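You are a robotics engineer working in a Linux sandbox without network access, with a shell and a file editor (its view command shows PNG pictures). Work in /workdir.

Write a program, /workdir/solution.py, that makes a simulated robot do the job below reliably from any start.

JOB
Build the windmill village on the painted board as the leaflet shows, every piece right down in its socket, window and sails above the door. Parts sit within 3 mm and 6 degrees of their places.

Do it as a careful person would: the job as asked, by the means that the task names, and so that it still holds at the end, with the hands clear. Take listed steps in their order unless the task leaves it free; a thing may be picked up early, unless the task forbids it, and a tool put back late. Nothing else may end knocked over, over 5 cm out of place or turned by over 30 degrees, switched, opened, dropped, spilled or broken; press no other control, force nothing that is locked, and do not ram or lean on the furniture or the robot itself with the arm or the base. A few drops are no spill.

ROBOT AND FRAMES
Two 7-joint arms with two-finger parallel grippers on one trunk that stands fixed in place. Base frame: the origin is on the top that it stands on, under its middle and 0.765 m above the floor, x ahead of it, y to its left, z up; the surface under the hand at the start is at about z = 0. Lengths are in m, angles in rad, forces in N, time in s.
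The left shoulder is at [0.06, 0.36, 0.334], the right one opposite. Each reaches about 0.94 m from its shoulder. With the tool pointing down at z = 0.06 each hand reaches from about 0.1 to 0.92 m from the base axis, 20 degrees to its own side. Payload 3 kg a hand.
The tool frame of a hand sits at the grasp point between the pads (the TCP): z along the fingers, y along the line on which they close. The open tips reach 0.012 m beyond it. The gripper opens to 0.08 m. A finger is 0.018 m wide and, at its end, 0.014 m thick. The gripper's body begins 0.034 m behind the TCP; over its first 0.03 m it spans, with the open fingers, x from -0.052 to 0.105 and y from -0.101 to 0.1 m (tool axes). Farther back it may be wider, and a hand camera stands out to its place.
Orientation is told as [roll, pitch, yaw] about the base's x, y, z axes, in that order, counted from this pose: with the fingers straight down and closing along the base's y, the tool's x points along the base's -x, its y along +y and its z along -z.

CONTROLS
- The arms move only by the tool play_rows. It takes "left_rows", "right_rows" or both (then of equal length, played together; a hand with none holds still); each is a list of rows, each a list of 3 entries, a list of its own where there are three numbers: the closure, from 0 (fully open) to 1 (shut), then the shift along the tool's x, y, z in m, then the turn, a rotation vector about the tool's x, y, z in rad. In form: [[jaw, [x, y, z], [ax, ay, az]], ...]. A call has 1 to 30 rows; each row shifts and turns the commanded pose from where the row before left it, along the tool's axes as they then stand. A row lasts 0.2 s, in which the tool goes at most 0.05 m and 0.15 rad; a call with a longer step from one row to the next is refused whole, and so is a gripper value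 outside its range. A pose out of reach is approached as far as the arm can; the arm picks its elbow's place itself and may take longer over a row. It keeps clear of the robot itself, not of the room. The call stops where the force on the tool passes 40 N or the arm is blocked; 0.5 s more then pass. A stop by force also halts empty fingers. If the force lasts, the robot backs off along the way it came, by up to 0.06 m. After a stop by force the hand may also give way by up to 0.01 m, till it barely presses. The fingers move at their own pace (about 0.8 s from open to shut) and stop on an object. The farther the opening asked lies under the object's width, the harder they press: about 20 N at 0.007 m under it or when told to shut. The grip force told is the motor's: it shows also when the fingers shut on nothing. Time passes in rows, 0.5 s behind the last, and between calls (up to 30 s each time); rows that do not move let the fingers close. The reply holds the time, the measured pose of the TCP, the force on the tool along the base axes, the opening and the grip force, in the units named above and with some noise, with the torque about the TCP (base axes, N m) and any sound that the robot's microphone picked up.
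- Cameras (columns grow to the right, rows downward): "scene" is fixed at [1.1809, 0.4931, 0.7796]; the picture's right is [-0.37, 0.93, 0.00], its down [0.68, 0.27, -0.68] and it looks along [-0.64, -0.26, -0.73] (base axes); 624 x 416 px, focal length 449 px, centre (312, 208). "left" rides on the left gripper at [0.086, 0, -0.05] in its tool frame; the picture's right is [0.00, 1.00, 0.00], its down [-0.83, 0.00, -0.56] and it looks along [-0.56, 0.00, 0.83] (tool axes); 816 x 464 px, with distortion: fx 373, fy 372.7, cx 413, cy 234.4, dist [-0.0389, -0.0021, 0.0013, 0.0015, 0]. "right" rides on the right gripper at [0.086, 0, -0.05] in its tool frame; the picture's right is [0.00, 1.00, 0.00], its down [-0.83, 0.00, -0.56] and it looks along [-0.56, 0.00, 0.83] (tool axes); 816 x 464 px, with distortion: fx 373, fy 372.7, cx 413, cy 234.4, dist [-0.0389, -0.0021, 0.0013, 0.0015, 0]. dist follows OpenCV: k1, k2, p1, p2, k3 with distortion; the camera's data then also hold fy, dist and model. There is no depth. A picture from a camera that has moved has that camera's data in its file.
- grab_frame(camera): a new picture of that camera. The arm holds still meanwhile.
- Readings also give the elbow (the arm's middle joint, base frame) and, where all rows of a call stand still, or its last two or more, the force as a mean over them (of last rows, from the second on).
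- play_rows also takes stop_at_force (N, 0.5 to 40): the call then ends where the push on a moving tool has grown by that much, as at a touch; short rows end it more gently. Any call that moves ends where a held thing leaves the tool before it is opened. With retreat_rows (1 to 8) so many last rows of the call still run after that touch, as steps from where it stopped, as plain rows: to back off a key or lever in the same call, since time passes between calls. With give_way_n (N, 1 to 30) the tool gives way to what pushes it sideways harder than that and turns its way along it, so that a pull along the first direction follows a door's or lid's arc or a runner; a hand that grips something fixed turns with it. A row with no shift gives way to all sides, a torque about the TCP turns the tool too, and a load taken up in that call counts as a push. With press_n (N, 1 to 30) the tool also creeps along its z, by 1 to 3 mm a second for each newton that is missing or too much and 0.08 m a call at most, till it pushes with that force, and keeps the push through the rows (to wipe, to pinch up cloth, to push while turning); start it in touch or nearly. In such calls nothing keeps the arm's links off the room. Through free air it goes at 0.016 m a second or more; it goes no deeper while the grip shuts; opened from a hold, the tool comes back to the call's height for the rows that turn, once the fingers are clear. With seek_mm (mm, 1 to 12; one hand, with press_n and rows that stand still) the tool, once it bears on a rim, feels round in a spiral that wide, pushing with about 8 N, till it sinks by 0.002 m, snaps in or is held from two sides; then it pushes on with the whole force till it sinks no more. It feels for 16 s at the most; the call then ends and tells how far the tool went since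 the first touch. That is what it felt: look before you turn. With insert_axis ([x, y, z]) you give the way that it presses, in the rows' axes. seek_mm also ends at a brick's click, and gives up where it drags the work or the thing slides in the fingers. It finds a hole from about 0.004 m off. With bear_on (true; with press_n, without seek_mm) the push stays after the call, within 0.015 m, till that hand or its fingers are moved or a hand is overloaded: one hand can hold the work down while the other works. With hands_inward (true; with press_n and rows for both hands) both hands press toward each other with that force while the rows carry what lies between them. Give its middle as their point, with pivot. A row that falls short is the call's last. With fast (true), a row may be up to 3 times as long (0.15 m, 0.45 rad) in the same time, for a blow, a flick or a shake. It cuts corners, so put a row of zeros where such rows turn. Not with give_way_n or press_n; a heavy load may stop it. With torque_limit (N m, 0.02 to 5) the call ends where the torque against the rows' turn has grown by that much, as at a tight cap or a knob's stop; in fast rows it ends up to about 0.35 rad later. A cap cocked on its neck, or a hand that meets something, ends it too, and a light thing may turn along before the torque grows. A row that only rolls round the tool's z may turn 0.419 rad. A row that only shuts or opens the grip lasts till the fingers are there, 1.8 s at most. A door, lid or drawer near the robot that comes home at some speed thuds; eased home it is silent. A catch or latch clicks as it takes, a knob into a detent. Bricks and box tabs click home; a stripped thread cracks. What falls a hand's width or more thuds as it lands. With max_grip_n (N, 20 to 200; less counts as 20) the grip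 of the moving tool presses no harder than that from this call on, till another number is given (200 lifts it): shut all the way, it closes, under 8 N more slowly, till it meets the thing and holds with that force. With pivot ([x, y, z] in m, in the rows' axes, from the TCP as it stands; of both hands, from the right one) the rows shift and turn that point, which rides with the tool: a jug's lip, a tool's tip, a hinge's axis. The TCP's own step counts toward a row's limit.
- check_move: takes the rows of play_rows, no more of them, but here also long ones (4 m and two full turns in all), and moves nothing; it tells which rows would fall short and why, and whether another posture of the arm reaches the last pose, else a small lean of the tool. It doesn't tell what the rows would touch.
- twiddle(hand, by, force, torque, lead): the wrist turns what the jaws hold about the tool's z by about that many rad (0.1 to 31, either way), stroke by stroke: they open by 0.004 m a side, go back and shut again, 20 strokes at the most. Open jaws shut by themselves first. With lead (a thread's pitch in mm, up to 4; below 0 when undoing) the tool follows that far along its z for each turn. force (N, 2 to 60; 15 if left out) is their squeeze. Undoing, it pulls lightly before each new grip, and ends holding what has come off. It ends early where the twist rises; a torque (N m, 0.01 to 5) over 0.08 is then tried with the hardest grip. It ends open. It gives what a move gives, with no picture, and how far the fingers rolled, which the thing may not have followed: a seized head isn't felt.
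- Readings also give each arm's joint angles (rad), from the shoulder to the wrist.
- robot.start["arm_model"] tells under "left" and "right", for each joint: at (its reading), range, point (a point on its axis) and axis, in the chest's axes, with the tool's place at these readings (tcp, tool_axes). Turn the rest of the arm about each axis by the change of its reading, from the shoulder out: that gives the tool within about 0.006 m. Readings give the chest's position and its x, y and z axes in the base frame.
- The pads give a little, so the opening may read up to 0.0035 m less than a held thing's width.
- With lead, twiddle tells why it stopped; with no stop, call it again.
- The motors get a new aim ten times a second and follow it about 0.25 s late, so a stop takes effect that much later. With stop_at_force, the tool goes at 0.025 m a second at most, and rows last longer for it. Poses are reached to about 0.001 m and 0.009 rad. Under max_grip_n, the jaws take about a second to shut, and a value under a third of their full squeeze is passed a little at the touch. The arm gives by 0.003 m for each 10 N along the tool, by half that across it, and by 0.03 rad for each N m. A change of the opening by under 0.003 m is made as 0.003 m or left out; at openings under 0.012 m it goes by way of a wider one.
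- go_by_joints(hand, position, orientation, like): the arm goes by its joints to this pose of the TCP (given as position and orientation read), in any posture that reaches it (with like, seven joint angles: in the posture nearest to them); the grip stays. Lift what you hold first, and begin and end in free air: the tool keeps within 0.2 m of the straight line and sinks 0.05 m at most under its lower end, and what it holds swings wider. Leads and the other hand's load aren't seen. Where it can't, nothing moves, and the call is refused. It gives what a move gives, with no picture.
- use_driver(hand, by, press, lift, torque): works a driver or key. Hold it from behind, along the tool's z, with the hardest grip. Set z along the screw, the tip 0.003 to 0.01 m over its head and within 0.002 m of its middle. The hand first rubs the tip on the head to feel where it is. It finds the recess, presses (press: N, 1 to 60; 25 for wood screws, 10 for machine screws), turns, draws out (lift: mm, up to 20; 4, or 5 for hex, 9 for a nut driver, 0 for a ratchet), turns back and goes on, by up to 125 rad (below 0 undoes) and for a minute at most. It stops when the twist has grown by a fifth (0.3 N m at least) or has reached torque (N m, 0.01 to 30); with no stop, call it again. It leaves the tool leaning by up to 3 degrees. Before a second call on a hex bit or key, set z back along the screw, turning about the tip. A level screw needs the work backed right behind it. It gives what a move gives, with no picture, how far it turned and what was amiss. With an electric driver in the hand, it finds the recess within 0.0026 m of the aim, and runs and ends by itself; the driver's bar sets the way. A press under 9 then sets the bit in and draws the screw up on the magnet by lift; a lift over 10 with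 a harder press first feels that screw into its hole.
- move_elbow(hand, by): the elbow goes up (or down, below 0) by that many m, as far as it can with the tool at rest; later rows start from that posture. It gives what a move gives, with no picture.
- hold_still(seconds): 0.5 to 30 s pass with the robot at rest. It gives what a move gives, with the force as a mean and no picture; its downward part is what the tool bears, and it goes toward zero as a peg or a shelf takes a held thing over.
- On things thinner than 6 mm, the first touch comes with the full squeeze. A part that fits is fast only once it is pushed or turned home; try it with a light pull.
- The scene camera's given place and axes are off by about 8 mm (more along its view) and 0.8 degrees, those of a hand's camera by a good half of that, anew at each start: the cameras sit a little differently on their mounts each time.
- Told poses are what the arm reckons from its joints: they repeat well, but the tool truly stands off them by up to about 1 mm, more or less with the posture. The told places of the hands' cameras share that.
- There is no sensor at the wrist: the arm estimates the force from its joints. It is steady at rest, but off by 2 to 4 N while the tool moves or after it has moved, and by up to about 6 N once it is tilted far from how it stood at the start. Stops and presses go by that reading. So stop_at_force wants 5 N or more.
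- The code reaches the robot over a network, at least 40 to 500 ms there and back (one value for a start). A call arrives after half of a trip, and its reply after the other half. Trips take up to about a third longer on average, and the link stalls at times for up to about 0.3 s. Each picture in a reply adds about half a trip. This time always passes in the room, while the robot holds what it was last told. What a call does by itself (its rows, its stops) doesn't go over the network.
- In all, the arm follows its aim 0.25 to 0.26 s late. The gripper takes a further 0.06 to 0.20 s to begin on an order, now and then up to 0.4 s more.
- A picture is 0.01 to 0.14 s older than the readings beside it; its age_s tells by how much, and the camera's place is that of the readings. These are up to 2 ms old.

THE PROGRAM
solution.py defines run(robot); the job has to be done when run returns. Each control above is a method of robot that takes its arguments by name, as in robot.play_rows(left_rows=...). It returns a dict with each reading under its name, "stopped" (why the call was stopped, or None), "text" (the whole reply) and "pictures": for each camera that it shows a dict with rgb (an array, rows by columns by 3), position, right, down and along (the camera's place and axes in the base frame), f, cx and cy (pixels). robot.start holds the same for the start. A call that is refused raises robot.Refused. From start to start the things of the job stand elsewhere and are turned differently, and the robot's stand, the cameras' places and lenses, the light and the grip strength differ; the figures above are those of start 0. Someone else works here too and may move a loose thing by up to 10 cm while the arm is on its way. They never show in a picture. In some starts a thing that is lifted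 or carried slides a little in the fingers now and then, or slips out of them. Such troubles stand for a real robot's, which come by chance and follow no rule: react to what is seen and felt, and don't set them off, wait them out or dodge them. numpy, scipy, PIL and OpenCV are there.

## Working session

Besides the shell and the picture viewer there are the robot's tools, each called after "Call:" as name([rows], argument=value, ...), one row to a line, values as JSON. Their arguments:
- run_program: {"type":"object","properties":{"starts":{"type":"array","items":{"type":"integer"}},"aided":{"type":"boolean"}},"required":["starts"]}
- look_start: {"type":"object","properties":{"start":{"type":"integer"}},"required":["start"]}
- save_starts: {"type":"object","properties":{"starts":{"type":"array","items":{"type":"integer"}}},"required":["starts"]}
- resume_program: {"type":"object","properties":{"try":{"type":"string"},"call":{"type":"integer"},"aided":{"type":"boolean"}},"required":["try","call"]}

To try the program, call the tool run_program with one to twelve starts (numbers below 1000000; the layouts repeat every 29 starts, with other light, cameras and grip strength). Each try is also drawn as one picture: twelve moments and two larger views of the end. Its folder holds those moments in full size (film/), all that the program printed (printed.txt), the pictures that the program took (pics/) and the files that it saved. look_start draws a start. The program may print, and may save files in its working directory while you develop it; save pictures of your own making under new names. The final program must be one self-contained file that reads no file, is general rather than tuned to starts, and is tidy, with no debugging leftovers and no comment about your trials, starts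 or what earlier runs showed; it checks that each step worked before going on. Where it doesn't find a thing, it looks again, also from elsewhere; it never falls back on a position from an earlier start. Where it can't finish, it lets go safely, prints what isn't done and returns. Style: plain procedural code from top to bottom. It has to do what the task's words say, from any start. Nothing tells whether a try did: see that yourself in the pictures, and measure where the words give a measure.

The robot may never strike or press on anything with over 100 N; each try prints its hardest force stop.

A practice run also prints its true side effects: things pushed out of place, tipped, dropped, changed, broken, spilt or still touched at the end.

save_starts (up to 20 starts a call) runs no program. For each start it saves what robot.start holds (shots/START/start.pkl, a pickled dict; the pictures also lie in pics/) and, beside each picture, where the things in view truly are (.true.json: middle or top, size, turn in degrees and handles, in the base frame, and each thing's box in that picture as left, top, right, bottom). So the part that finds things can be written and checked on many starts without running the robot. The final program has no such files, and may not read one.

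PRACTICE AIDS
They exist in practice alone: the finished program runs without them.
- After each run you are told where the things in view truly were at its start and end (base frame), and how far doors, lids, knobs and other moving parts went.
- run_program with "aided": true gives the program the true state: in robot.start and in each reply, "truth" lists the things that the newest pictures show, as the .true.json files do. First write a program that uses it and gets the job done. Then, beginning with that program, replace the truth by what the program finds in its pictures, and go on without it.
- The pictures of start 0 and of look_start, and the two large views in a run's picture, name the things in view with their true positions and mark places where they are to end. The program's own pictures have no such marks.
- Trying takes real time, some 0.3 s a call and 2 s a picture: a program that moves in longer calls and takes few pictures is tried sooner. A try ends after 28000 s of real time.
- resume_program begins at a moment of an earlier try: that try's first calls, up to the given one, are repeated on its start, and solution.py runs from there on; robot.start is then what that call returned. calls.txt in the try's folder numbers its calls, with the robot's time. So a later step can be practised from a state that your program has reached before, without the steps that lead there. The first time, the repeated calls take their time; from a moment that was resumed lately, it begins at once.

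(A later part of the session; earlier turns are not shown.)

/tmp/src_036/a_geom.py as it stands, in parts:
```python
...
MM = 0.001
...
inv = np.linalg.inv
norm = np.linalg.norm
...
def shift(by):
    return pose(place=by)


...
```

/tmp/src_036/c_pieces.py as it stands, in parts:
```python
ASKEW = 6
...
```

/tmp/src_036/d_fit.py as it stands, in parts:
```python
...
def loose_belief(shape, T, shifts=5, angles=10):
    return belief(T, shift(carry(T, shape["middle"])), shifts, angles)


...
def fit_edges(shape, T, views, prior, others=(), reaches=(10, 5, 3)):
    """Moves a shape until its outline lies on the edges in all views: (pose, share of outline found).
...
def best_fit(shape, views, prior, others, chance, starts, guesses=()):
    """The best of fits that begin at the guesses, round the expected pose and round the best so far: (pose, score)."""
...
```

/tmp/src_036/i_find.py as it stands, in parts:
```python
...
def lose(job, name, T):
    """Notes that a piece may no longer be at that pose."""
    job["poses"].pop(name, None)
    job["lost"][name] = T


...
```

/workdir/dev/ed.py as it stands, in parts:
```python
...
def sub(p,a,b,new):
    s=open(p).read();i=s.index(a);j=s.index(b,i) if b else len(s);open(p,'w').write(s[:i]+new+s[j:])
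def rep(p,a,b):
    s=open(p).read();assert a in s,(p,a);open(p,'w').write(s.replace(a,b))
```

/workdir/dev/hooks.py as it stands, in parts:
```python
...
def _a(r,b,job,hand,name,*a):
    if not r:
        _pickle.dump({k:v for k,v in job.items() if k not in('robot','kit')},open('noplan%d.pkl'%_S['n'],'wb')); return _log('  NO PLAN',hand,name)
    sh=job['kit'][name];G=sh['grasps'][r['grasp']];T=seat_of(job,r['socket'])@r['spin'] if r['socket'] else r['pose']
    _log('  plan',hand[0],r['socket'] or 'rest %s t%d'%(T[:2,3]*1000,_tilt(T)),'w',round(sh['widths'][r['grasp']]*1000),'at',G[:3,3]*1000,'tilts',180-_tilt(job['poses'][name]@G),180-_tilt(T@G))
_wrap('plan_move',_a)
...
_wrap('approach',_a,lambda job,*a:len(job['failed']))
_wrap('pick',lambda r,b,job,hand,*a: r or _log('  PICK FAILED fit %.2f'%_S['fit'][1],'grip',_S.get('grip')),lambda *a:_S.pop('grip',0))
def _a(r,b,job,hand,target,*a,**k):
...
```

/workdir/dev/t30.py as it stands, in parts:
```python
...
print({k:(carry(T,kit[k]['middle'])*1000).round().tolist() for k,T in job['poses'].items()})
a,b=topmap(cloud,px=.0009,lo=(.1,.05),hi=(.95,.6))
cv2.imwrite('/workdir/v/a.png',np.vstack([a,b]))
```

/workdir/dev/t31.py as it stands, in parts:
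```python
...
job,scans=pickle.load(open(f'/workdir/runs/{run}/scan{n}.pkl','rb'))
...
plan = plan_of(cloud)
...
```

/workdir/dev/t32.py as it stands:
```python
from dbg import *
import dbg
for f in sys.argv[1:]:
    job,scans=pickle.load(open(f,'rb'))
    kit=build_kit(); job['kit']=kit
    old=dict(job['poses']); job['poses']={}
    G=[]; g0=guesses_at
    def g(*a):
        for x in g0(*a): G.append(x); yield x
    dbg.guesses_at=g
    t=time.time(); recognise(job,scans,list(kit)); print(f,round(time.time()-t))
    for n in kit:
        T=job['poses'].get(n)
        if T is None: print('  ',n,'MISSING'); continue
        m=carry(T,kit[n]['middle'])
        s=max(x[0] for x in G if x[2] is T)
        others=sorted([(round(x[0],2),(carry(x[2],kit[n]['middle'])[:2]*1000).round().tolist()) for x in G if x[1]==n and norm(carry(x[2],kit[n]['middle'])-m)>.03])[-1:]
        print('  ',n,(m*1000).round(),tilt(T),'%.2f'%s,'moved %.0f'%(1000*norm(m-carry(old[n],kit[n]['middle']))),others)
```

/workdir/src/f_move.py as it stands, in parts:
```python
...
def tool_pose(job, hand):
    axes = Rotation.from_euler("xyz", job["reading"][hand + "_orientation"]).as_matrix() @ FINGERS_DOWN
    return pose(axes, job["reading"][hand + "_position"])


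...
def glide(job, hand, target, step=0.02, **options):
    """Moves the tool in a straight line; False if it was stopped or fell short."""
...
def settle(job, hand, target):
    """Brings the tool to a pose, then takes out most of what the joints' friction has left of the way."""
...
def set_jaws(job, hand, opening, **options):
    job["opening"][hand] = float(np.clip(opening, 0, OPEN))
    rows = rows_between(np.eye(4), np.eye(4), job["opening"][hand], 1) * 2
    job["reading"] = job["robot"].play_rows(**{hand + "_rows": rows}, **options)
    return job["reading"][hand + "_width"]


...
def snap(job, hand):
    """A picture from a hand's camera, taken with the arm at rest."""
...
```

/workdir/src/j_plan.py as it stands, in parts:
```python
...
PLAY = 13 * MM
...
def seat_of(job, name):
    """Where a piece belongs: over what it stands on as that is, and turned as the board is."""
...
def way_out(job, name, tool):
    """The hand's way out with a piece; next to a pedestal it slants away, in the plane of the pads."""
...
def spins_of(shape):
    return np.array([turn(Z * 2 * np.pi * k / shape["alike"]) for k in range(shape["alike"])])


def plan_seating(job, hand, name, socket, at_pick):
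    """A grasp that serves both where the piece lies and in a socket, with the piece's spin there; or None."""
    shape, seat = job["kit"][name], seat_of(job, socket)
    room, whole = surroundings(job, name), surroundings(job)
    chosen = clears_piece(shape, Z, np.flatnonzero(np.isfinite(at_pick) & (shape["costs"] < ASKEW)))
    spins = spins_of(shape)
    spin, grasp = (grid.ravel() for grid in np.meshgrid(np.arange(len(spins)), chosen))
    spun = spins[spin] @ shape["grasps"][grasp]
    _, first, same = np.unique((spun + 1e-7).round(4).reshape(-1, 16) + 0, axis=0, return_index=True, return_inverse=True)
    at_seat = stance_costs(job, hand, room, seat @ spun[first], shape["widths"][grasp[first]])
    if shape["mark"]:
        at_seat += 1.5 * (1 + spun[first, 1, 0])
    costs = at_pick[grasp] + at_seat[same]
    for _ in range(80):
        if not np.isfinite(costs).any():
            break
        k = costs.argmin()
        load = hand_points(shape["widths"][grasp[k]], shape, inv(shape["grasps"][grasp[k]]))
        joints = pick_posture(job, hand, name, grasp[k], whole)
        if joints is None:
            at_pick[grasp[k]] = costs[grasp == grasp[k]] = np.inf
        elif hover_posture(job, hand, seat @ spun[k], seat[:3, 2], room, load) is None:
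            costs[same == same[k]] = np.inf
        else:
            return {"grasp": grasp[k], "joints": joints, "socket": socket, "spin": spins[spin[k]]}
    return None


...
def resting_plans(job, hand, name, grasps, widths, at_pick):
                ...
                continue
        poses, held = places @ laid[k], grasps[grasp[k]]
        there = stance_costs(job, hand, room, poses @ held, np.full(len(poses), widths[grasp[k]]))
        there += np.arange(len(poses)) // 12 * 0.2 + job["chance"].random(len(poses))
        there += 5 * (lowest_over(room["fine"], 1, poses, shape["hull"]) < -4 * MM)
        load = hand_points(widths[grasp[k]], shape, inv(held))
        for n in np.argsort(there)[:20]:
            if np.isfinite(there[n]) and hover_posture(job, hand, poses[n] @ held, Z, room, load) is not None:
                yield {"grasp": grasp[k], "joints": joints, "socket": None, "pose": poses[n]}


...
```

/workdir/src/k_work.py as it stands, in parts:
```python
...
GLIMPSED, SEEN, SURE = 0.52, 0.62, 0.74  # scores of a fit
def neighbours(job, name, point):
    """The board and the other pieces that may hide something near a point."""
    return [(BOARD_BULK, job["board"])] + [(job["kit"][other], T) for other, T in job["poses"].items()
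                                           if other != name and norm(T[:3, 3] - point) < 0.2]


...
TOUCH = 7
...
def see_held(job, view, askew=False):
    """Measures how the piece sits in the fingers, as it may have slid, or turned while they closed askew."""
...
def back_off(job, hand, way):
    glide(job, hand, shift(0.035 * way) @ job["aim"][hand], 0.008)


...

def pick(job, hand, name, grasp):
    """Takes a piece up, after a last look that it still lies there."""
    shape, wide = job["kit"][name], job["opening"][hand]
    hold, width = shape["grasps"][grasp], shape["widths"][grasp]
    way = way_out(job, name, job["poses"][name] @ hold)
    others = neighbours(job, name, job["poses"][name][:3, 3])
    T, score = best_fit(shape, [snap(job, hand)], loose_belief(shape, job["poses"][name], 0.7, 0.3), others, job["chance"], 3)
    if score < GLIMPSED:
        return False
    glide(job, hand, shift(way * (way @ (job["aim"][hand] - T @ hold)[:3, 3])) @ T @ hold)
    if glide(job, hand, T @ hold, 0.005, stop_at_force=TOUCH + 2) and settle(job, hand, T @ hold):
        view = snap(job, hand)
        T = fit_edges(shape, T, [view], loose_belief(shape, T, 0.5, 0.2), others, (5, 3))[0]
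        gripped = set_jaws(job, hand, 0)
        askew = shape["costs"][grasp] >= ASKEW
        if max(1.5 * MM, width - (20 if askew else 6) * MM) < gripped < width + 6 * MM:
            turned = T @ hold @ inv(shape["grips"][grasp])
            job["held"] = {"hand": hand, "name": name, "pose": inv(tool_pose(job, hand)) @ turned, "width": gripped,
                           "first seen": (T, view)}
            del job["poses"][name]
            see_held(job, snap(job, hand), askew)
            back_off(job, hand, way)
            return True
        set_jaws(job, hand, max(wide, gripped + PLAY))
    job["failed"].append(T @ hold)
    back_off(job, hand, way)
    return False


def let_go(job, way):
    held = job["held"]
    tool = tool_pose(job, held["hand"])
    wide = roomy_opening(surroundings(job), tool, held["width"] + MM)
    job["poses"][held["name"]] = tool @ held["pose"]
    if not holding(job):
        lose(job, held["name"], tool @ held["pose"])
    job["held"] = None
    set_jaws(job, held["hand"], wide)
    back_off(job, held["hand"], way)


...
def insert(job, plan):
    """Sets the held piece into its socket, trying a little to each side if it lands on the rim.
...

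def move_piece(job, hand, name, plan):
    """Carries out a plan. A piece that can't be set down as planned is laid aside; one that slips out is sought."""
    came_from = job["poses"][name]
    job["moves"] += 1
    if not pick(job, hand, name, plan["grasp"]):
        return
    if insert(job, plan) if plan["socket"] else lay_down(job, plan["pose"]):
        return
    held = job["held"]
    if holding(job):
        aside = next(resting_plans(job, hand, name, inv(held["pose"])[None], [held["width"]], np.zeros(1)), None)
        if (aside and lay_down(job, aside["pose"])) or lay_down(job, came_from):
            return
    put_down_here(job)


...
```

Call:
resume_program(try="037_start93", call=1107, aided=true)

```text
start 93: the program ran to its end; ended at 2194 s after 657 calls; force stops 0; side effects: none; picture: runs/042_start93/film.png
truly, at the start (base frame, m): painted village board middle [0.554, 0.202, 0.01], turned -179.0 degrees; mill tower foot middle [0.765, 0.411, 0.038], turned -146.0 degrees; mill tower top middle [0.873, 0.408, 0.033], turned 129.0 degrees; well roof middle [0.616, 0.373, 0.036], turned -167.0 degrees; mill roof middle [0.843, 0.298, 0.034], turned -179.0 degrees; sail cross middle [0.283, 0.324, 0.03], turned -177.0 degrees; tall cypress middle [0.333, 0.212, 0.071], turned 176.0 degrees; stone well middle [0.652, 0.433, 0.016], turned -32.0 degrees; stone bridge middle [0.181, 0.392, 0.024], turned 79.0 degrees; little olive tree middle [0.301, 0.117, 0.034], turned 122.0 degrees; clay donkey middle [0.361, 0.441, 0.037], turned 123.0 degrees; short cypress middle [0.86, 0.223, 0.051], turned 179.0 degrees; village piece tray middle [0.272, 0.327, 0.014], turned 176.0 degrees; windmill leaflet middle [0.54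, -0.073, 0.133], turned 180.0 degrees; flower bunch middle [0.926, -0.019, 0.254], turned 90.0 degrees
truly, at the end (base frame, m): painted village board middle [0.554, 0.203, 0.01], turned -179.0 degrees; mill tower foot middle [0.599, 0.168, 0.04], turned -179.0 degrees; mill tower top middle [0.599, 0.163, 0.087], turned -180.0 degrees; well roof middle [0.636, 0.252, 0.046], turned -179.0 degrees; mill roof middle [0.599, 0.166, 0.13], turned 178.0 degrees; sail cross middle [0.601, 0.197, 0.133], turned 146.0 degrees; tall cypress middle [0.533, 0.134, 0.073], turned 91.0 degrees; stone well middle [0.636, 0.252, 0.026], turned 5.0 degrees; stone bridge middle [0.495, 0.247, 0.026], turned -180.0 degrees; little olive tree middle [0.459, 0.151, 0.044], turned 112.0 degrees; clay donkey middle [0.56, 0.253, 0.039], turned -179.0 degrees; short cypress middle [0.658, 0.138, 0.053], turned 14.0 degrees; village piece tray middle [0.831, 0.314, 0.012], turned 179.0 degrees; windmill leaflet middle [0.54, -0.073, 0.133], turned 180.0 degrees; village piece tray middle [0.272, 0.327, 0.014], turned 176.0 degrees; flower jug middle [0.946, -0.001, 0.101], turned 40.0 degrees
```

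```bash
cd /workdir; d=$(ls runs | tail -1); echo $d; dev/L $d 0 9999 170
```

```text
042_start93
 c1012 look l well roof True 0.82 2 mid [637. 257.1 46.5] tilt 10 err 1.1 0.5 9.9
 c1012 plan l well roof w 58 at [ 0. -3.8 64.2] tilts 55 45
 c1054 FWD 58.0 | ok 58.9 | FWD 58.0 | FWD 58.0 | ok 58.0
 c1091 ok 58.0 | BCK 58.9 | FWD 58.0 | ok 58.0 | BCK 58.0
 c1136 BCK 58.0 | ok 58.9 | FWD 58.0 | ok 58.0 | ok 58.0
 c1179 FWD 58.0 | ok 58.9 | ok 58.0 | BCK 58.0 | ok 58.1
 c1227 BCK 58.1 | ok 58.9 | BCK 58.0 | BCK 58.0 | BCK 58.1
 c1273 BCK 58.1 | FWD 58.9 | FWD 58.1 | ok 58.0 | ok 58.0
 c1328 FWD 58.0 | ok 58.9 | FWD 58.0 | BCK 58.0 | ok 58.1
 c1383 BCK 58.0 | FWD 58.9 | BCK 58.1 | ok 58.0 | ok 58.0
 c1436 BCK 58.0 | ok 58.9 | FWD 58.1 | ok 58.0 | FWD 58.1
 c1481 ok 58.1 | ok 58.9 | ok 58.0 | ok 58.0 | ok 58.0
 c1532 FWD 58.1 | ok 58.9 | FWD 58.0 | ok 58.0 | ok 58.1
 c1578 BCK 58.1 | ok 58.9 | BCK 58.0 | ok 58.0 | ok 58.0
 c1620 ok 58.0 | ok 58.9 | ok 58.0 | ok 58.0 | ok 58.1
 c1661 ok 58.1 | ok 58.9 | ok 58.0 | FWD 58.0 | ok 58.1
 c1661 end
```

```bash
cd /workdir/dev && rm -rf ../runs/042*/pics; cat > e1.py <<'EOF'
from ed import *
rep('j_plan.py','''def plan_seating(''','''def leans_in(job, name, socket):
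    """Whether a top-heavy piece stands right down in that socket, if not upright."""
    off = inv(seat_of(job, socket)) @ job["poses"][name]
    return job["kit"][name]["tippy"] and norm(off[:2, 3]) < 3 * MM and abs(off[2, 3]) < 2 * MM and job["poses"][name][2, 2] > 0.97


def plan_seating(''')
rep('j_plan.py','''    spins = spins_of(shape)
    spin, grasp =''','''    spins, leaning = spins_of(shape), leans_in(job, name, socket)
    if leaning:
        spins = spins[[norm(seat @ spins - job["poses"][name], axis=(1, 2)).argmin()]]
    spin, grasp =''')
rep('j_plan.py','''"socket": socket, "spin": spins[spin[k]]}''','''"socket": socket, "spin": spins[spin[k]], "leaning": leaning}''')
rep('j_plan.py','''"socket": None, "pose": poses[n]}''','''"socket": None, "pose": poses[n], "leaning": False}''')
sub('k_work.py','def pick(','def let_go(','''def take_hold(job, hand, name, grasp, way):
    """Comes in against that way and grips a piece, after a last look that it still lies there."""
    shape, wide = job["kit"][name], job["opening"][hand]
    hold, width = shape["grasps"][grasp], shape["widths"][grasp]
    others = neighbours(job, name, job["poses"][name][:3, 3])
    T, score = best_fit(shape, [snap(job, hand)], loose_belief(shape, job["poses"][name], 0.7, 0.3), others, job["chance"], 3)
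    if score < GLIMPSED:
        return False
    glide(job, hand, shift(way * (way @ (job["aim"][hand] - T @ hold)[:3, 3])) @ T @ hold)
    if glide(job, hand, T @ hold, 0.005, stop_at_force=TOUCH + 2) and settle(job, hand, T @ hold):
        view = snap(job, hand)
        T = fit_edges(shape, T, [view], loose_belief(shape, T, 0.5, 0.2), others, (5, 3))[0]
        gripped = set_jaws(job, hand, 0)
        if max(1.5 * MM, width - (20 if shape["costs"][grasp] >= ASKEW else 6) * MM) < gripped < width + 6 * MM:
            turned = T @ hold @ inv(shape["grips"][grasp])
            job["held"] = {"hand": hand, "name": name, "pose": inv(tool_pose(job, hand)) @ turned, "width": gripped,
                           "first seen": (T, view)}
            del job["poses"][name]
            return True
        set_jaws(job, hand, max(wide, gripped + PLAY))
    job["failed"].append(T @ hold)
    back_off(job, hand, way)
    return False


''')
rep('k_work.py','''def let_go(job, way):
''','''def let_go(job, way):
    """Opens the jaws, at first by a hair, which jolts the piece less, and draws the hand back."""
''')
rep('k_work.py','''        lose(job, held["name"], tool @ held["pose"])
''','''        lose(job, held["name"], tool @ held["pose"])
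    elif job["kit"][held["name"]]["tippy"]:
        set_jaws(job, held["hand"], job["reading"][held["hand"] + "_width"] + 0.7 * MM)
''')
sub('k_work.py','def move_piece(','    if insert(job, plan) if','''def stand_up(job, plan, T):
    """Turns the held piece, which leans in its socket at that pose, upright about its foot."""
    hand, seat = job["held"]["hand"], seat_of(job, plan["socket"])
    upright = shift(Z * ((T - seat)[2, 3] + 0.3 * MM)) @ seat @ plan["spin"]
    settle(job, hand, upright @ inv(T) @ tool_pose(job, hand))
    let_go(job, Z)


def move_piece(job, hand, name, plan):
    """Carries out a plan. A piece that can't be set down as planned is laid aside; one that slips out is sought."""
    shape, came_from = job["kit"][name], job["poses"][name]
    way = way_out(job, name, came_from @ shape["grasps"][plan["grasp"]])
    job["moves"] += 1
    if not take_hold(job, hand, name, plan["grasp"], way):
        return
    if plan["leaning"]:
        stand_up(job, plan, came_from)
        return
    see_held(job, snap(job, hand), shape["costs"][plan["grasp"]] >= ASKEW)
    back_off(job, hand, way)
''')
EOF
python3 e1.py; sed -i "s/_wrap('pick',/_wrap('take_hold',/; s/_log('  plan',hand\[0\],r\['socket'\] or/_log('  plan',hand[0],(r['socket'] and r['socket']+' STANDUP'*bool(r['leaning'])) or/" hooks.py; cat lg.py | head -30; sed -i "s/'moved %.0f'%(1000\*norm(m-carry(old\[n\],kit\[n\]\['middle'\]))),others/n in old/" t32.py; ls ../runs/037_start138/scan*; python3 t31.py 037_start138 $(ls ../runs/037_start138/ | grep -o 'scan2[0-9]*' | cut -c5-) donkey x | head -12; sed -i 's/px=.0009,lo=(.1,.05),hi=(.95,.6)/px=.0005,lo=(.08,.25),hi=(.38,.52)/; s/np.vstack(\[a,b\])/np.hstack([a,b])/; /^print/d' t30.py; python3 t30.py 037_start138 $(ls ../runs/037_start138/ | grep -o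 'scan2[0-9]*' | cut -c5-); ./L 037_start138 1350 1410
```

```text
"""python3 dev/lg.py RUNPREFIX : one line per piece, details only where something was unusual"""
import sys,glob,re
for d in sorted(glob.glob('/workdir/runs/%s*'%sys.argv[1])):
    try: L=open(d+'/log.txt').read().split('\n')
    except Exception: continue
    print('#',d.split('/')[-1],L[-2][:12]); blocks=[]
    for l in L:
        if ' == ' in l or not blocks: blocks.append([l])
        else: blocks[-1].append(l)
    seen=set()
    for b in blocks:
        name=b[0].split('== ')[-1]; second=name in seen; seen.add(name); ev=[]
        for l in b[1:]:
            c=re.search(r' c(\d+)',l); c=c.group(1) if c else ''
            if ' plan ' in l: ev.append(('rest' if ' rest ' in l else 'seat' if name in l else 'spare')+('R' if ' plan r ' in l and 'start' in d and 0 else ''))
            elif ' look ' in l and ' False ' in l: ev.append('NOLOOK@'+c)
            elif 'UNMARKED' in l: ev.append('UNMARKED@'+c)
            elif 'held False' in l: ev.append('heldF@'+c)
            elif 'recognise' in l: m=l.split('recognise ')[1].replace(' scans; missing ','').replace('[]',''); ev.append('scan'+m)
            elif 'board False' in l: ev.append('boardF')
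            elif ' touch ' in l: ev.append('t')
            elif 'approach' in l: ev.append('app(%s)'%','.join(re.findall(r'\d+',l.split('approach')[1])))
            else:
                m=re.search(r'([A-Z]{3,}(?: [A-Z]{2,})*|Traceback|hook error|calibrate \w+ False)',l)
                if m: ev.append(m.group(1)+'@'+c)
        out=[]
        for e in ev:
            if out and out[-1][0].split('@')[0]==e.split('@')[0]: out[-1][1]+=1
            else: out.append([e,1])
        s=' '.join(e+('*%d'%n if n>1 else '') for e,n in out)
../runs/037_start138/scan1180.pkl
../runs/037_start138/scan242.pkl
66 5.666929244995117
 c1357 ASTRAY [0.65, -0.06, -0.28, 2.41, 0.48, 1.22, 0.63] [0.33, -0.04, 0.15, 2.39, 0.55, 1.19, 0.69] [0.7, -0.04, -0.22, 2.4, 0.
 c1395 recognise 14 scans; missing []
 c1401 look l donkey True 0.80 2 mid [171.3 414.4 20.5] tilt 66
 c1401 plan l rest [521.1 390.2] t0 w 49 at [ 5. -2.3 43.5] tilts 43 22
 c1403 TIME LIMIT
 c1403 GAVE UP donkey
 c1403 == tower footTraceback (most recent call last):
  File "/workdir/dev/t31.py", line 15, in <module>
    for score, T in sorted(found, key=lambda entry: -entry[0] - likelihood(shape, entry[1])):
                    ~~~~~~^^^^^^^^^^^^^^^^^^^^^^^^^^^^^^^^^^^^^^^^^^^^^^^^^^^^^^^^^^^^^^^^^^
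  File "/workdir/dev/t31.py", line 15, in <lambda>
    for score, T in sorted(found, key=lambda entry: -entry[0] - likelihood(shape, entry[1])):
                                                                ~~~~~~~~~~^^^^^^^^^^^^^^^^^
TypeError: likelihood() missing 1 required positional argument: 'plan'
```

View /workdir/v/a.png

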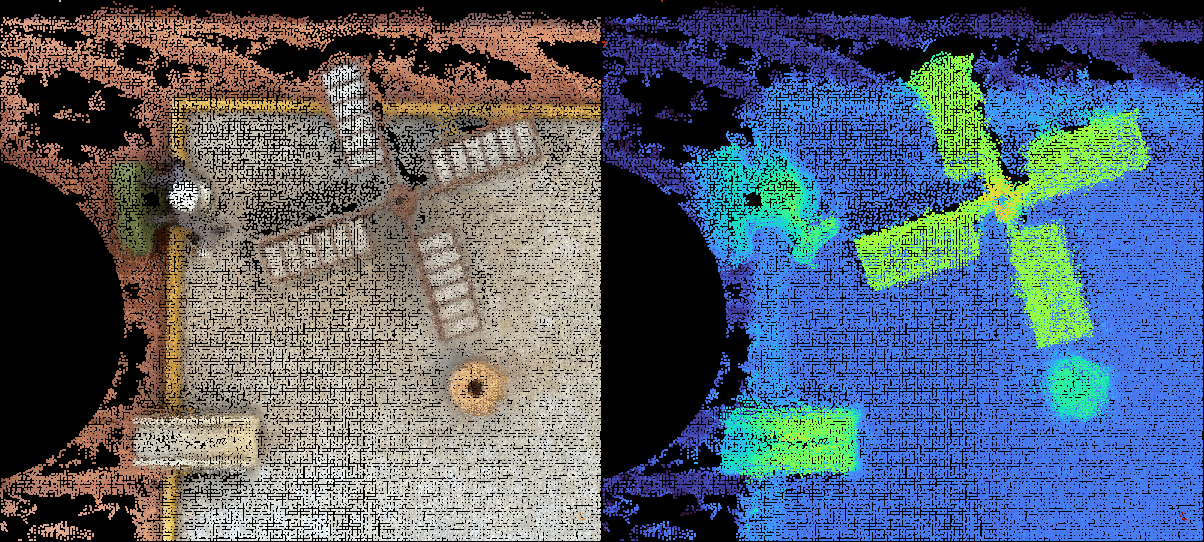

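```bash
cd /workdir && ls && wc -l src/*.py && du -sh . runs && ls runs | tail -30
```

```text
build.sh
dev
pics
runs
shots
solution.py
src
start0
tab.py
v
    86 src/a_geom.py
    83 src/b_kin.py
   175 src/c_models.py
   114 src/c_pieces.py
   229 src/d_fit.py
   181 src/e_room.py
   182 src/f_move.py
   173 src/g_board.py
   138 src/h_stereo.py
   251 src/i_find.py
   306 src/j_plan.py
   495 src/k_work.py
  2413 total
5.8G	.
023_start49
024_start34
024_start35
024_start37
024_start51
025_start104
025_start107
025_start109
025_start88
032_start0
034_start0
035_start133
035_start92
035_start94
035_start95
036_start123
036_start162
036_start90
036_start99
037_start105
037_start106
037_start136
037_start138
037_start152
037_start191
037_start93
037_start97
040_start93
041_start93
042_start93
```

```bash
cd /workdir && cat src/i_find.py
```

```text
# ---------------------------------------------------------------- finding the pieces in coloured points

def attitudes(shape):
    """Directions in a piece that may point up, the likely ones first, leaving out those that look alike."""
    kept = []
    spins = turns(2, np.linspace(0, 2 * np.pi, ROUND if shape["mark"] else shape["alike"], endpoint=False))
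    for k, up in enumerate([Z] + [comes_to_rest(shape, up) for up in sphere(30)] + list(sphere(150))):
        if all((spins @ up @ other).max() < np.cos((12 if k <= 30 else 22) * DEG) for other in kept):
            kept.append(up)
    return kept


def top_skin(shape, T):
    """Samples of what shows of a piece from above, and points just outside its plan, in the piece's frame."""
    points = carry(T, shape["points"])
    order = np.argsort(-points[:, 2])
    top = order[thin_out(points[order] * (1, 1, 0), 3 * MM)]
    beside = (points[top, None] + lathe([(7 * MM, 0)], 8)).reshape(-1, 3)
    beside = beside[cKDTree(points[top, :2]).query(beside[:, :2])[0] > 6.5 * MM]
    return at_most(top, 70), carry(inv(T), at_most(beside, 30))


def plan_of(cloud):
    """A cloud as seen from above: in each cell its top's colour and the span of the tops round about."""
    corner = cloud[:, :2].min(0) - 0.02
    cloud = cloud[np.argsort(cloud[:, 2])]
    cells = ((cloud[:, :2] - corner) / (2 * MM)).astype(int)
    grid = np.full((*(cells.max(0) + 10), 4), -1, np.float32)
    grid[tuple(cells.T)] = cloud[:, 2:]
    around = np.ones((3, 3), np.uint8)
    return {"corner": corner, "high": cv2.dilate(grid[..., 0], around), "colour": np.maximum(grid[..., 1:], 0),
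            "low": cv2.erode(np.where(grid[..., 0] > -1, grid[..., 0], np.float32(1)), around)}


def cells_of(plan, places):
    found = ((places[..., :2] - plan["corner"]) * (0.5 / MM)).astype(np.int32)
    return tuple(np.clip(found[..., k], 0, plan["high"].shape[k] - 1) for k in (0, 1))


def plan_match(plan, paints, paint, points, beside):
    """For stacks of samples on a piece and beside it, how well the plan bears them out."""
    at, z = cells_of(plan, points), points[..., 2]
    off = np.maximum(z - plan["high"][at], plan["low"][at] - z)
    fits = np.clip(1.1 - off / (7 * MM), -0.5, 1)
    fits = np.where(plan["high"][at] > -1, np.minimum(fits, fits * (0.25 + 0.75 * paints[(*at, paint)])), 0.25)
    at = cells_of(plan, beside)
    goes_on = (plan["low"][at] > np.maximum(beside[..., 2] - 5 * MM, 21 * MM)) * (0.3 + 0.7 * paints[at].max(-1))
    return fits.mean(-1) - 0.7 * goes_on.mean(-1)


def candidates(shape, cloud, plan, chance):
    """The poses at which a piece best explains a part of the cloud, with their scores."""
    palette, paint = np.unique(shape["colours"], axis=0, return_inverse=True)
    paints = np.dstack([cv2.dilate(likeness(plan["colour"], colour) ** 0.5, np.ones((2, 2))) for colour in palette])
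    raised = cloud[cloud[:, 2] > 14 * MM]
    raised = raised[thin_out(raised[:, :3], 4 * MM)]
    suits = likeness(raised[:, None, 3:], palette) > 0.1
    spins = turns(2, np.arange(0, 2 * np.pi, 10 * MM / shape["radius"]))
    found = []
    for up in attitudes(shape):
        lying = turned_up(up)
        top, beside = top_skin(shape, lying)
        samples = np.vstack([shape["points"][top], beside])
        heights = shape["points"][top] @ up - (shape["hull"] @ up).min()

        def match(poses):
            return plan_match(plan, paints, paint[top], *np.split(carry(poses, samples), [len(top)], axis=1))

        poses = []
        for k in at_most(np.argsort(-heights)[2:len(top) // 2], 3):
            floor = raised[:, 2] - heights[k]
            anchors = at_most(raised[suits[:, paint[top[k]]] & (floor > -5 * MM) & (floor < 23 * MM), :3], 300)
            stack = np.tile(np.eye(4), (len(anchors), len(spins), 1, 1))
            stack[..., :3, :3] = spins @ lying[:3, :3]
            stack[..., :3, 3] = anchors[:, None] - stack[..., :3, :3] @ samples[k]
            poses.append(stack.reshape(-1, 4, 4))
        poses = np.vstack(poses)
        scores = match(poses)
        for _ in range(3):
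            if not len(scores) or scores.max() < 0.25:
                break
            T = poses[scores.argmax()]
            scores[norm(carry(poses, shape["middle"][None])[:, 0] - carry(T, shape["middle"]), axis=1) < 0.02] = -1
            for spread in (1, 0.6, 0.3):
                nudges = np.tile(np.eye(4), (80, 1, 1))
                nudges[1:, :3, :3] = Rotation.from_rotvec(chance.normal(0, spread * 3 * MM / shape["radius"], (79, 3))).as_matrix()
                nudges[1:, :3, 3] = chance.normal(0, spread * 2 * MM, (79, 3))
                tries = T @ shift(shape["middle"]) @ nudges @ shift(-shape["middle"])
                T = tries[match(tries).argmax()]
            found.append((match(T[None])[0], T))
    return found


def face_mark(shape, T, views, others=()):
    """Spins a round piece till its door, window or axle block lies on that colour: (pose, how clearly)."""
    spun = [T @ turn(Z * a * DEG) for a in range(0, 360, 6)]
    matches = np.array([colour_match(shape, each, views, others, shape["mark"]) for each in spun])
    scores = matches[:, 0] * matches[:, 1] / (matches[:, 1] + 8)
    return spun[scores.argmax()], scores.max()


def likelihood(shape, T, plan):
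    """A bonus for a pose in which the piece would stay, and a penalty for one sunk into the table or a tray."""
    up = T[2, :3]
    round_about = plan["low"][cells_of(plan, carry(T, shape["middle"]) + lathe([(0.03, 0), (0.05, 0)], 24))]
    ground = np.clip(np.percentile(round_about, 15), 0, 9 * MM) if (round_about < 1).mean() > 0.9 else 0
    sunk = max(0, ground - carry(T, shape["hull"])[:, 2].min() - 2 * MM) / (10 * MM)
    return 0.2 * (up[2] > np.cos(12 * DEG)) + 0.1 * (up @ comes_to_rest(shape, up) > np.cos(12 * DEG)) - sunk


def judge(shape, T, views):
    """Fits a guess to the views: (score, pose)."""
    T, edges = fit_edges(shape, T, views, loose_belief(shape, T, 3, 8), reaches=(7, 4, 3))
    if shape["mark"]:
        T = face_mark(shape, T, views)[0]
        T, edges = fit_edges(shape, T, views, loose_belief(shape, T, 2, 4), reaches=(3,))
    return 1.5 * edges + 0.5 * colour_match(shape, T, views)[0], T


def views_on(scans, point):
    """Of each nearby scan the view that shows a point best, and further views where these are few."""
    ranked = []
    for views, _ in scans:
        showing = [view for view in views if in_sight(view, point + sphere(6) * 0.015, []).all()]
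        showing.sort(key=lambda view: -unit(point - view["pose"][:3, 3]) @ view["pose"][:3, 2])
        ranked += [(norm(point - view["pose"][:3, 3]) + 0.3 * k, view) for k, view in enumerate(showing)]
    return [view for _, view in sorted(ranked, key=lambda entry: entry[0])[:4]]


def same_pose(shape, T, other):
    return T[:3, 2] @ other[:3, 2] > 0.9 and shape["tree"].query(carry(inv(T) @ other, shape["points"][:60]))[0].max() < 6 * MM


def squared_up(shape, T):
    """The pose turned upright or onto a flat, if it is nearly so."""
    for up in (Z, comes_to_rest(shape, T[2, :3])):
        if up @ T[2, :3] > np.cos(15 * DEG):
            middle = carry(T, shape["middle"])
            return shift(middle) @ turned_up(T[:3, :3] @ up) @ shift(-middle) @ T
    return T


def on_board(job, points):
    local = carry(inv(job["board"]), points)
    return (abs(local[:, :2]) < BOARD_HALF * MM + 7 * MM).all(1) & (abs(local[:, 2] + 3 * MM) < 9 * MM)


def on_piece(shape, T, points, distance):
    return np.isfinite(shape["tree"].query(carry(inv(T), points), distance_upper_bound=distance)[0])


def on_pieces(job, points, distance):
    near = np.zeros(len(points), bool)
    for name, T in job["poses"].items():
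        near |= on_piece(job["kit"][name], T, points, distance)
    return near


def guesses_at(job, name, scans, cloud, plan):
    """Yields (score, name, pose) for the likeliest poses of a piece, marked down where a close look has not found it."""
    shape, tried = job["kit"][name], []

    def credit(T):
        middle = carry(T, shape["middle"])
        doubts = [same_pose(shape, T, other) + 0.6 * (norm(carry(other, shape["middle"]) - middle) < 0.035)
                  for other in job["refuted"][name]]
        return likelihood(shape, T, plan) - 0.2 * sum(doubts)

    for score, T in sorted(candidates(shape, cloud, plan, job["chance"]), key=lambda entry: -entry[0] - credit(entry[1])):
        T = squared_up(shape, T)
        if len(tried) < 8 and not any(same_pose(shape, T, other) for other in tried):
            tried.append(T)
            fit, T = judge(shape, T, views_on(scans, carry(T, shape["middle"])))
            yield score + fit + credit(T), name, T


def recognise(job, scans, names):
    """Finds these pieces in the scans, the surest first, and notes their poses."""
    cloud = np.vstack([points for _, points in scans])
    plan = plan_of(cloud)
    for least in (2.4, 1.8):
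        cloud = cloud[~on_board(job, cloud[:, :3]) & ~on_pieces(job, cloud[:, :3], 7 * MM)]
        guesses = [guess for name in names if name not in job["poses"] for guess in guesses_at(job, name, scans, cloud, plan)]
        for score, name, T in sorted(guesses, key=lambda entry: -entry[0]):
            skin = carry(T, job["kit"][name]["points"][:200])
            if score > least and name not in job["poses"] and on_pieces(job, skin, 5 * MM).mean() < 0.15:
                job["poses"][name] = T
                job["lost"].pop(name, None)


def note_clutter(job, scans):
    """Keeps the heights of all else that the scans show, in place of what was known there."""
    cloud = np.vstack([points for _, points in scans])
    cloud = cloud[~on_board(job, cloud[:, :3])]
    bare = cloud[cloud[:, 2] < 3 * MM, 3:]
    if len(bare):
        cloud[(likeness(cloud[:, 3:], np.median(bare, axis=0)) > 0.45) & (cloud[:, 2] < 25 * MM), 2] = 0
    for name, T in job["poses"].items():
        shape = job["kit"][name]
        in_holder = T[2, 2] > 0.95 and shape["tippy"]
        near = on_piece(shape, T, cloud[:, :3], 10 * MM) & (cloud[:, 2] > 30 * MM * in_holder)
        cloud[near, 2] = np.minimum(cloud[near, 2], min(10 * MM, carry(T, shape["hull"])[:, 2].min()))
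    tops = relief(cloud[:, :3], 2 * MM, (0,), floor=-1)
    heights = cv2.morphologyEx(cv2.medianBlur(tops["layers"][0][..., 0].copy(), 5), cv2.MORPH_OPEN, np.ones((3, 3), np.uint8))
    cells = np.argwhere(heights > -1)
    for (views, _), key in itertools.product(scans, ("clutter", "unseen")):
        known = job[key]
        job[key] = known[~in_sight(views[0], known, []) | (norm(known - views[0]["pose"][:3, 3], axis=1) > 0.4)]
    fresh = np.c_[tops["corner"] + (cells + 0.5) * tops["cell"], heights[tuple(cells.T)]]
    job["clutter"] = np.vstack([job["clutter"], fresh])
    job["unseen"] = job["unseen"][cKDTree(fresh[:, :2]).query(job["unseen"][:, :2])[0] > 0.02]


def lose(job, name, T):
    """Notes that a piece may no longer be at that pose."""
    job["poses"].pop(name, None)
    job["lost"][name] = T


def survey(job, spots):
    """Scans the table at these spots and finds anew what lies loose there."""
    scans = []
    for spot in sorted(spots, key=lambda spot: nearer_hand(spot) != job["working"]):
        hand = nearer_hand(spot)
        if 0.1 < reach_to(hand, spot) < 0.95 and make_ready(job, hand):
            scans.append(scan(job, hand, spot))
    scans = [found for found in scans if found and len(found[1])]
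    if scans:
        for name, T in list(job["poses"].items()):
            if name not in job["seated"] and norm(spots[:, :2] - T[:2, 3], axis=1).min() < 0.13:
                lose(job, name, T)
        recognise(job, scans, [name for name in job["kit"] if name not in job["poses"]])
        note_clutter(job, scans)
    if len(job["poses"]) == len(job["kit"]):
        job["unseen"] = job["unseen"][:0]


def survey_round(job, place):
    survey(job, place * (1, 1, 0) + lathe([(0.06, 0)], 3))


def search(job, name):
    """Looks for a piece where it was last seen, unless that keeps misleading, then round the board and farther out."""
    if name in job["lost"] and len(job["refuted"][name]) % 3 != 2:
        survey_round(job, carry(job["lost"][name], job["kit"][name]["middle"]))
    for xs, ys in (((-0.26, 0, 0.27), (-0.22, -0.1, 0.03)), ((-0.42, -0.21, 0, 0.21, 0.42), (-0.32, -0.12, 0.08))):
        if name not in job["poses"]:
            survey(job, carry(job["board"], box(xs, ys, (0,))))
    return name in job["poses"]
```

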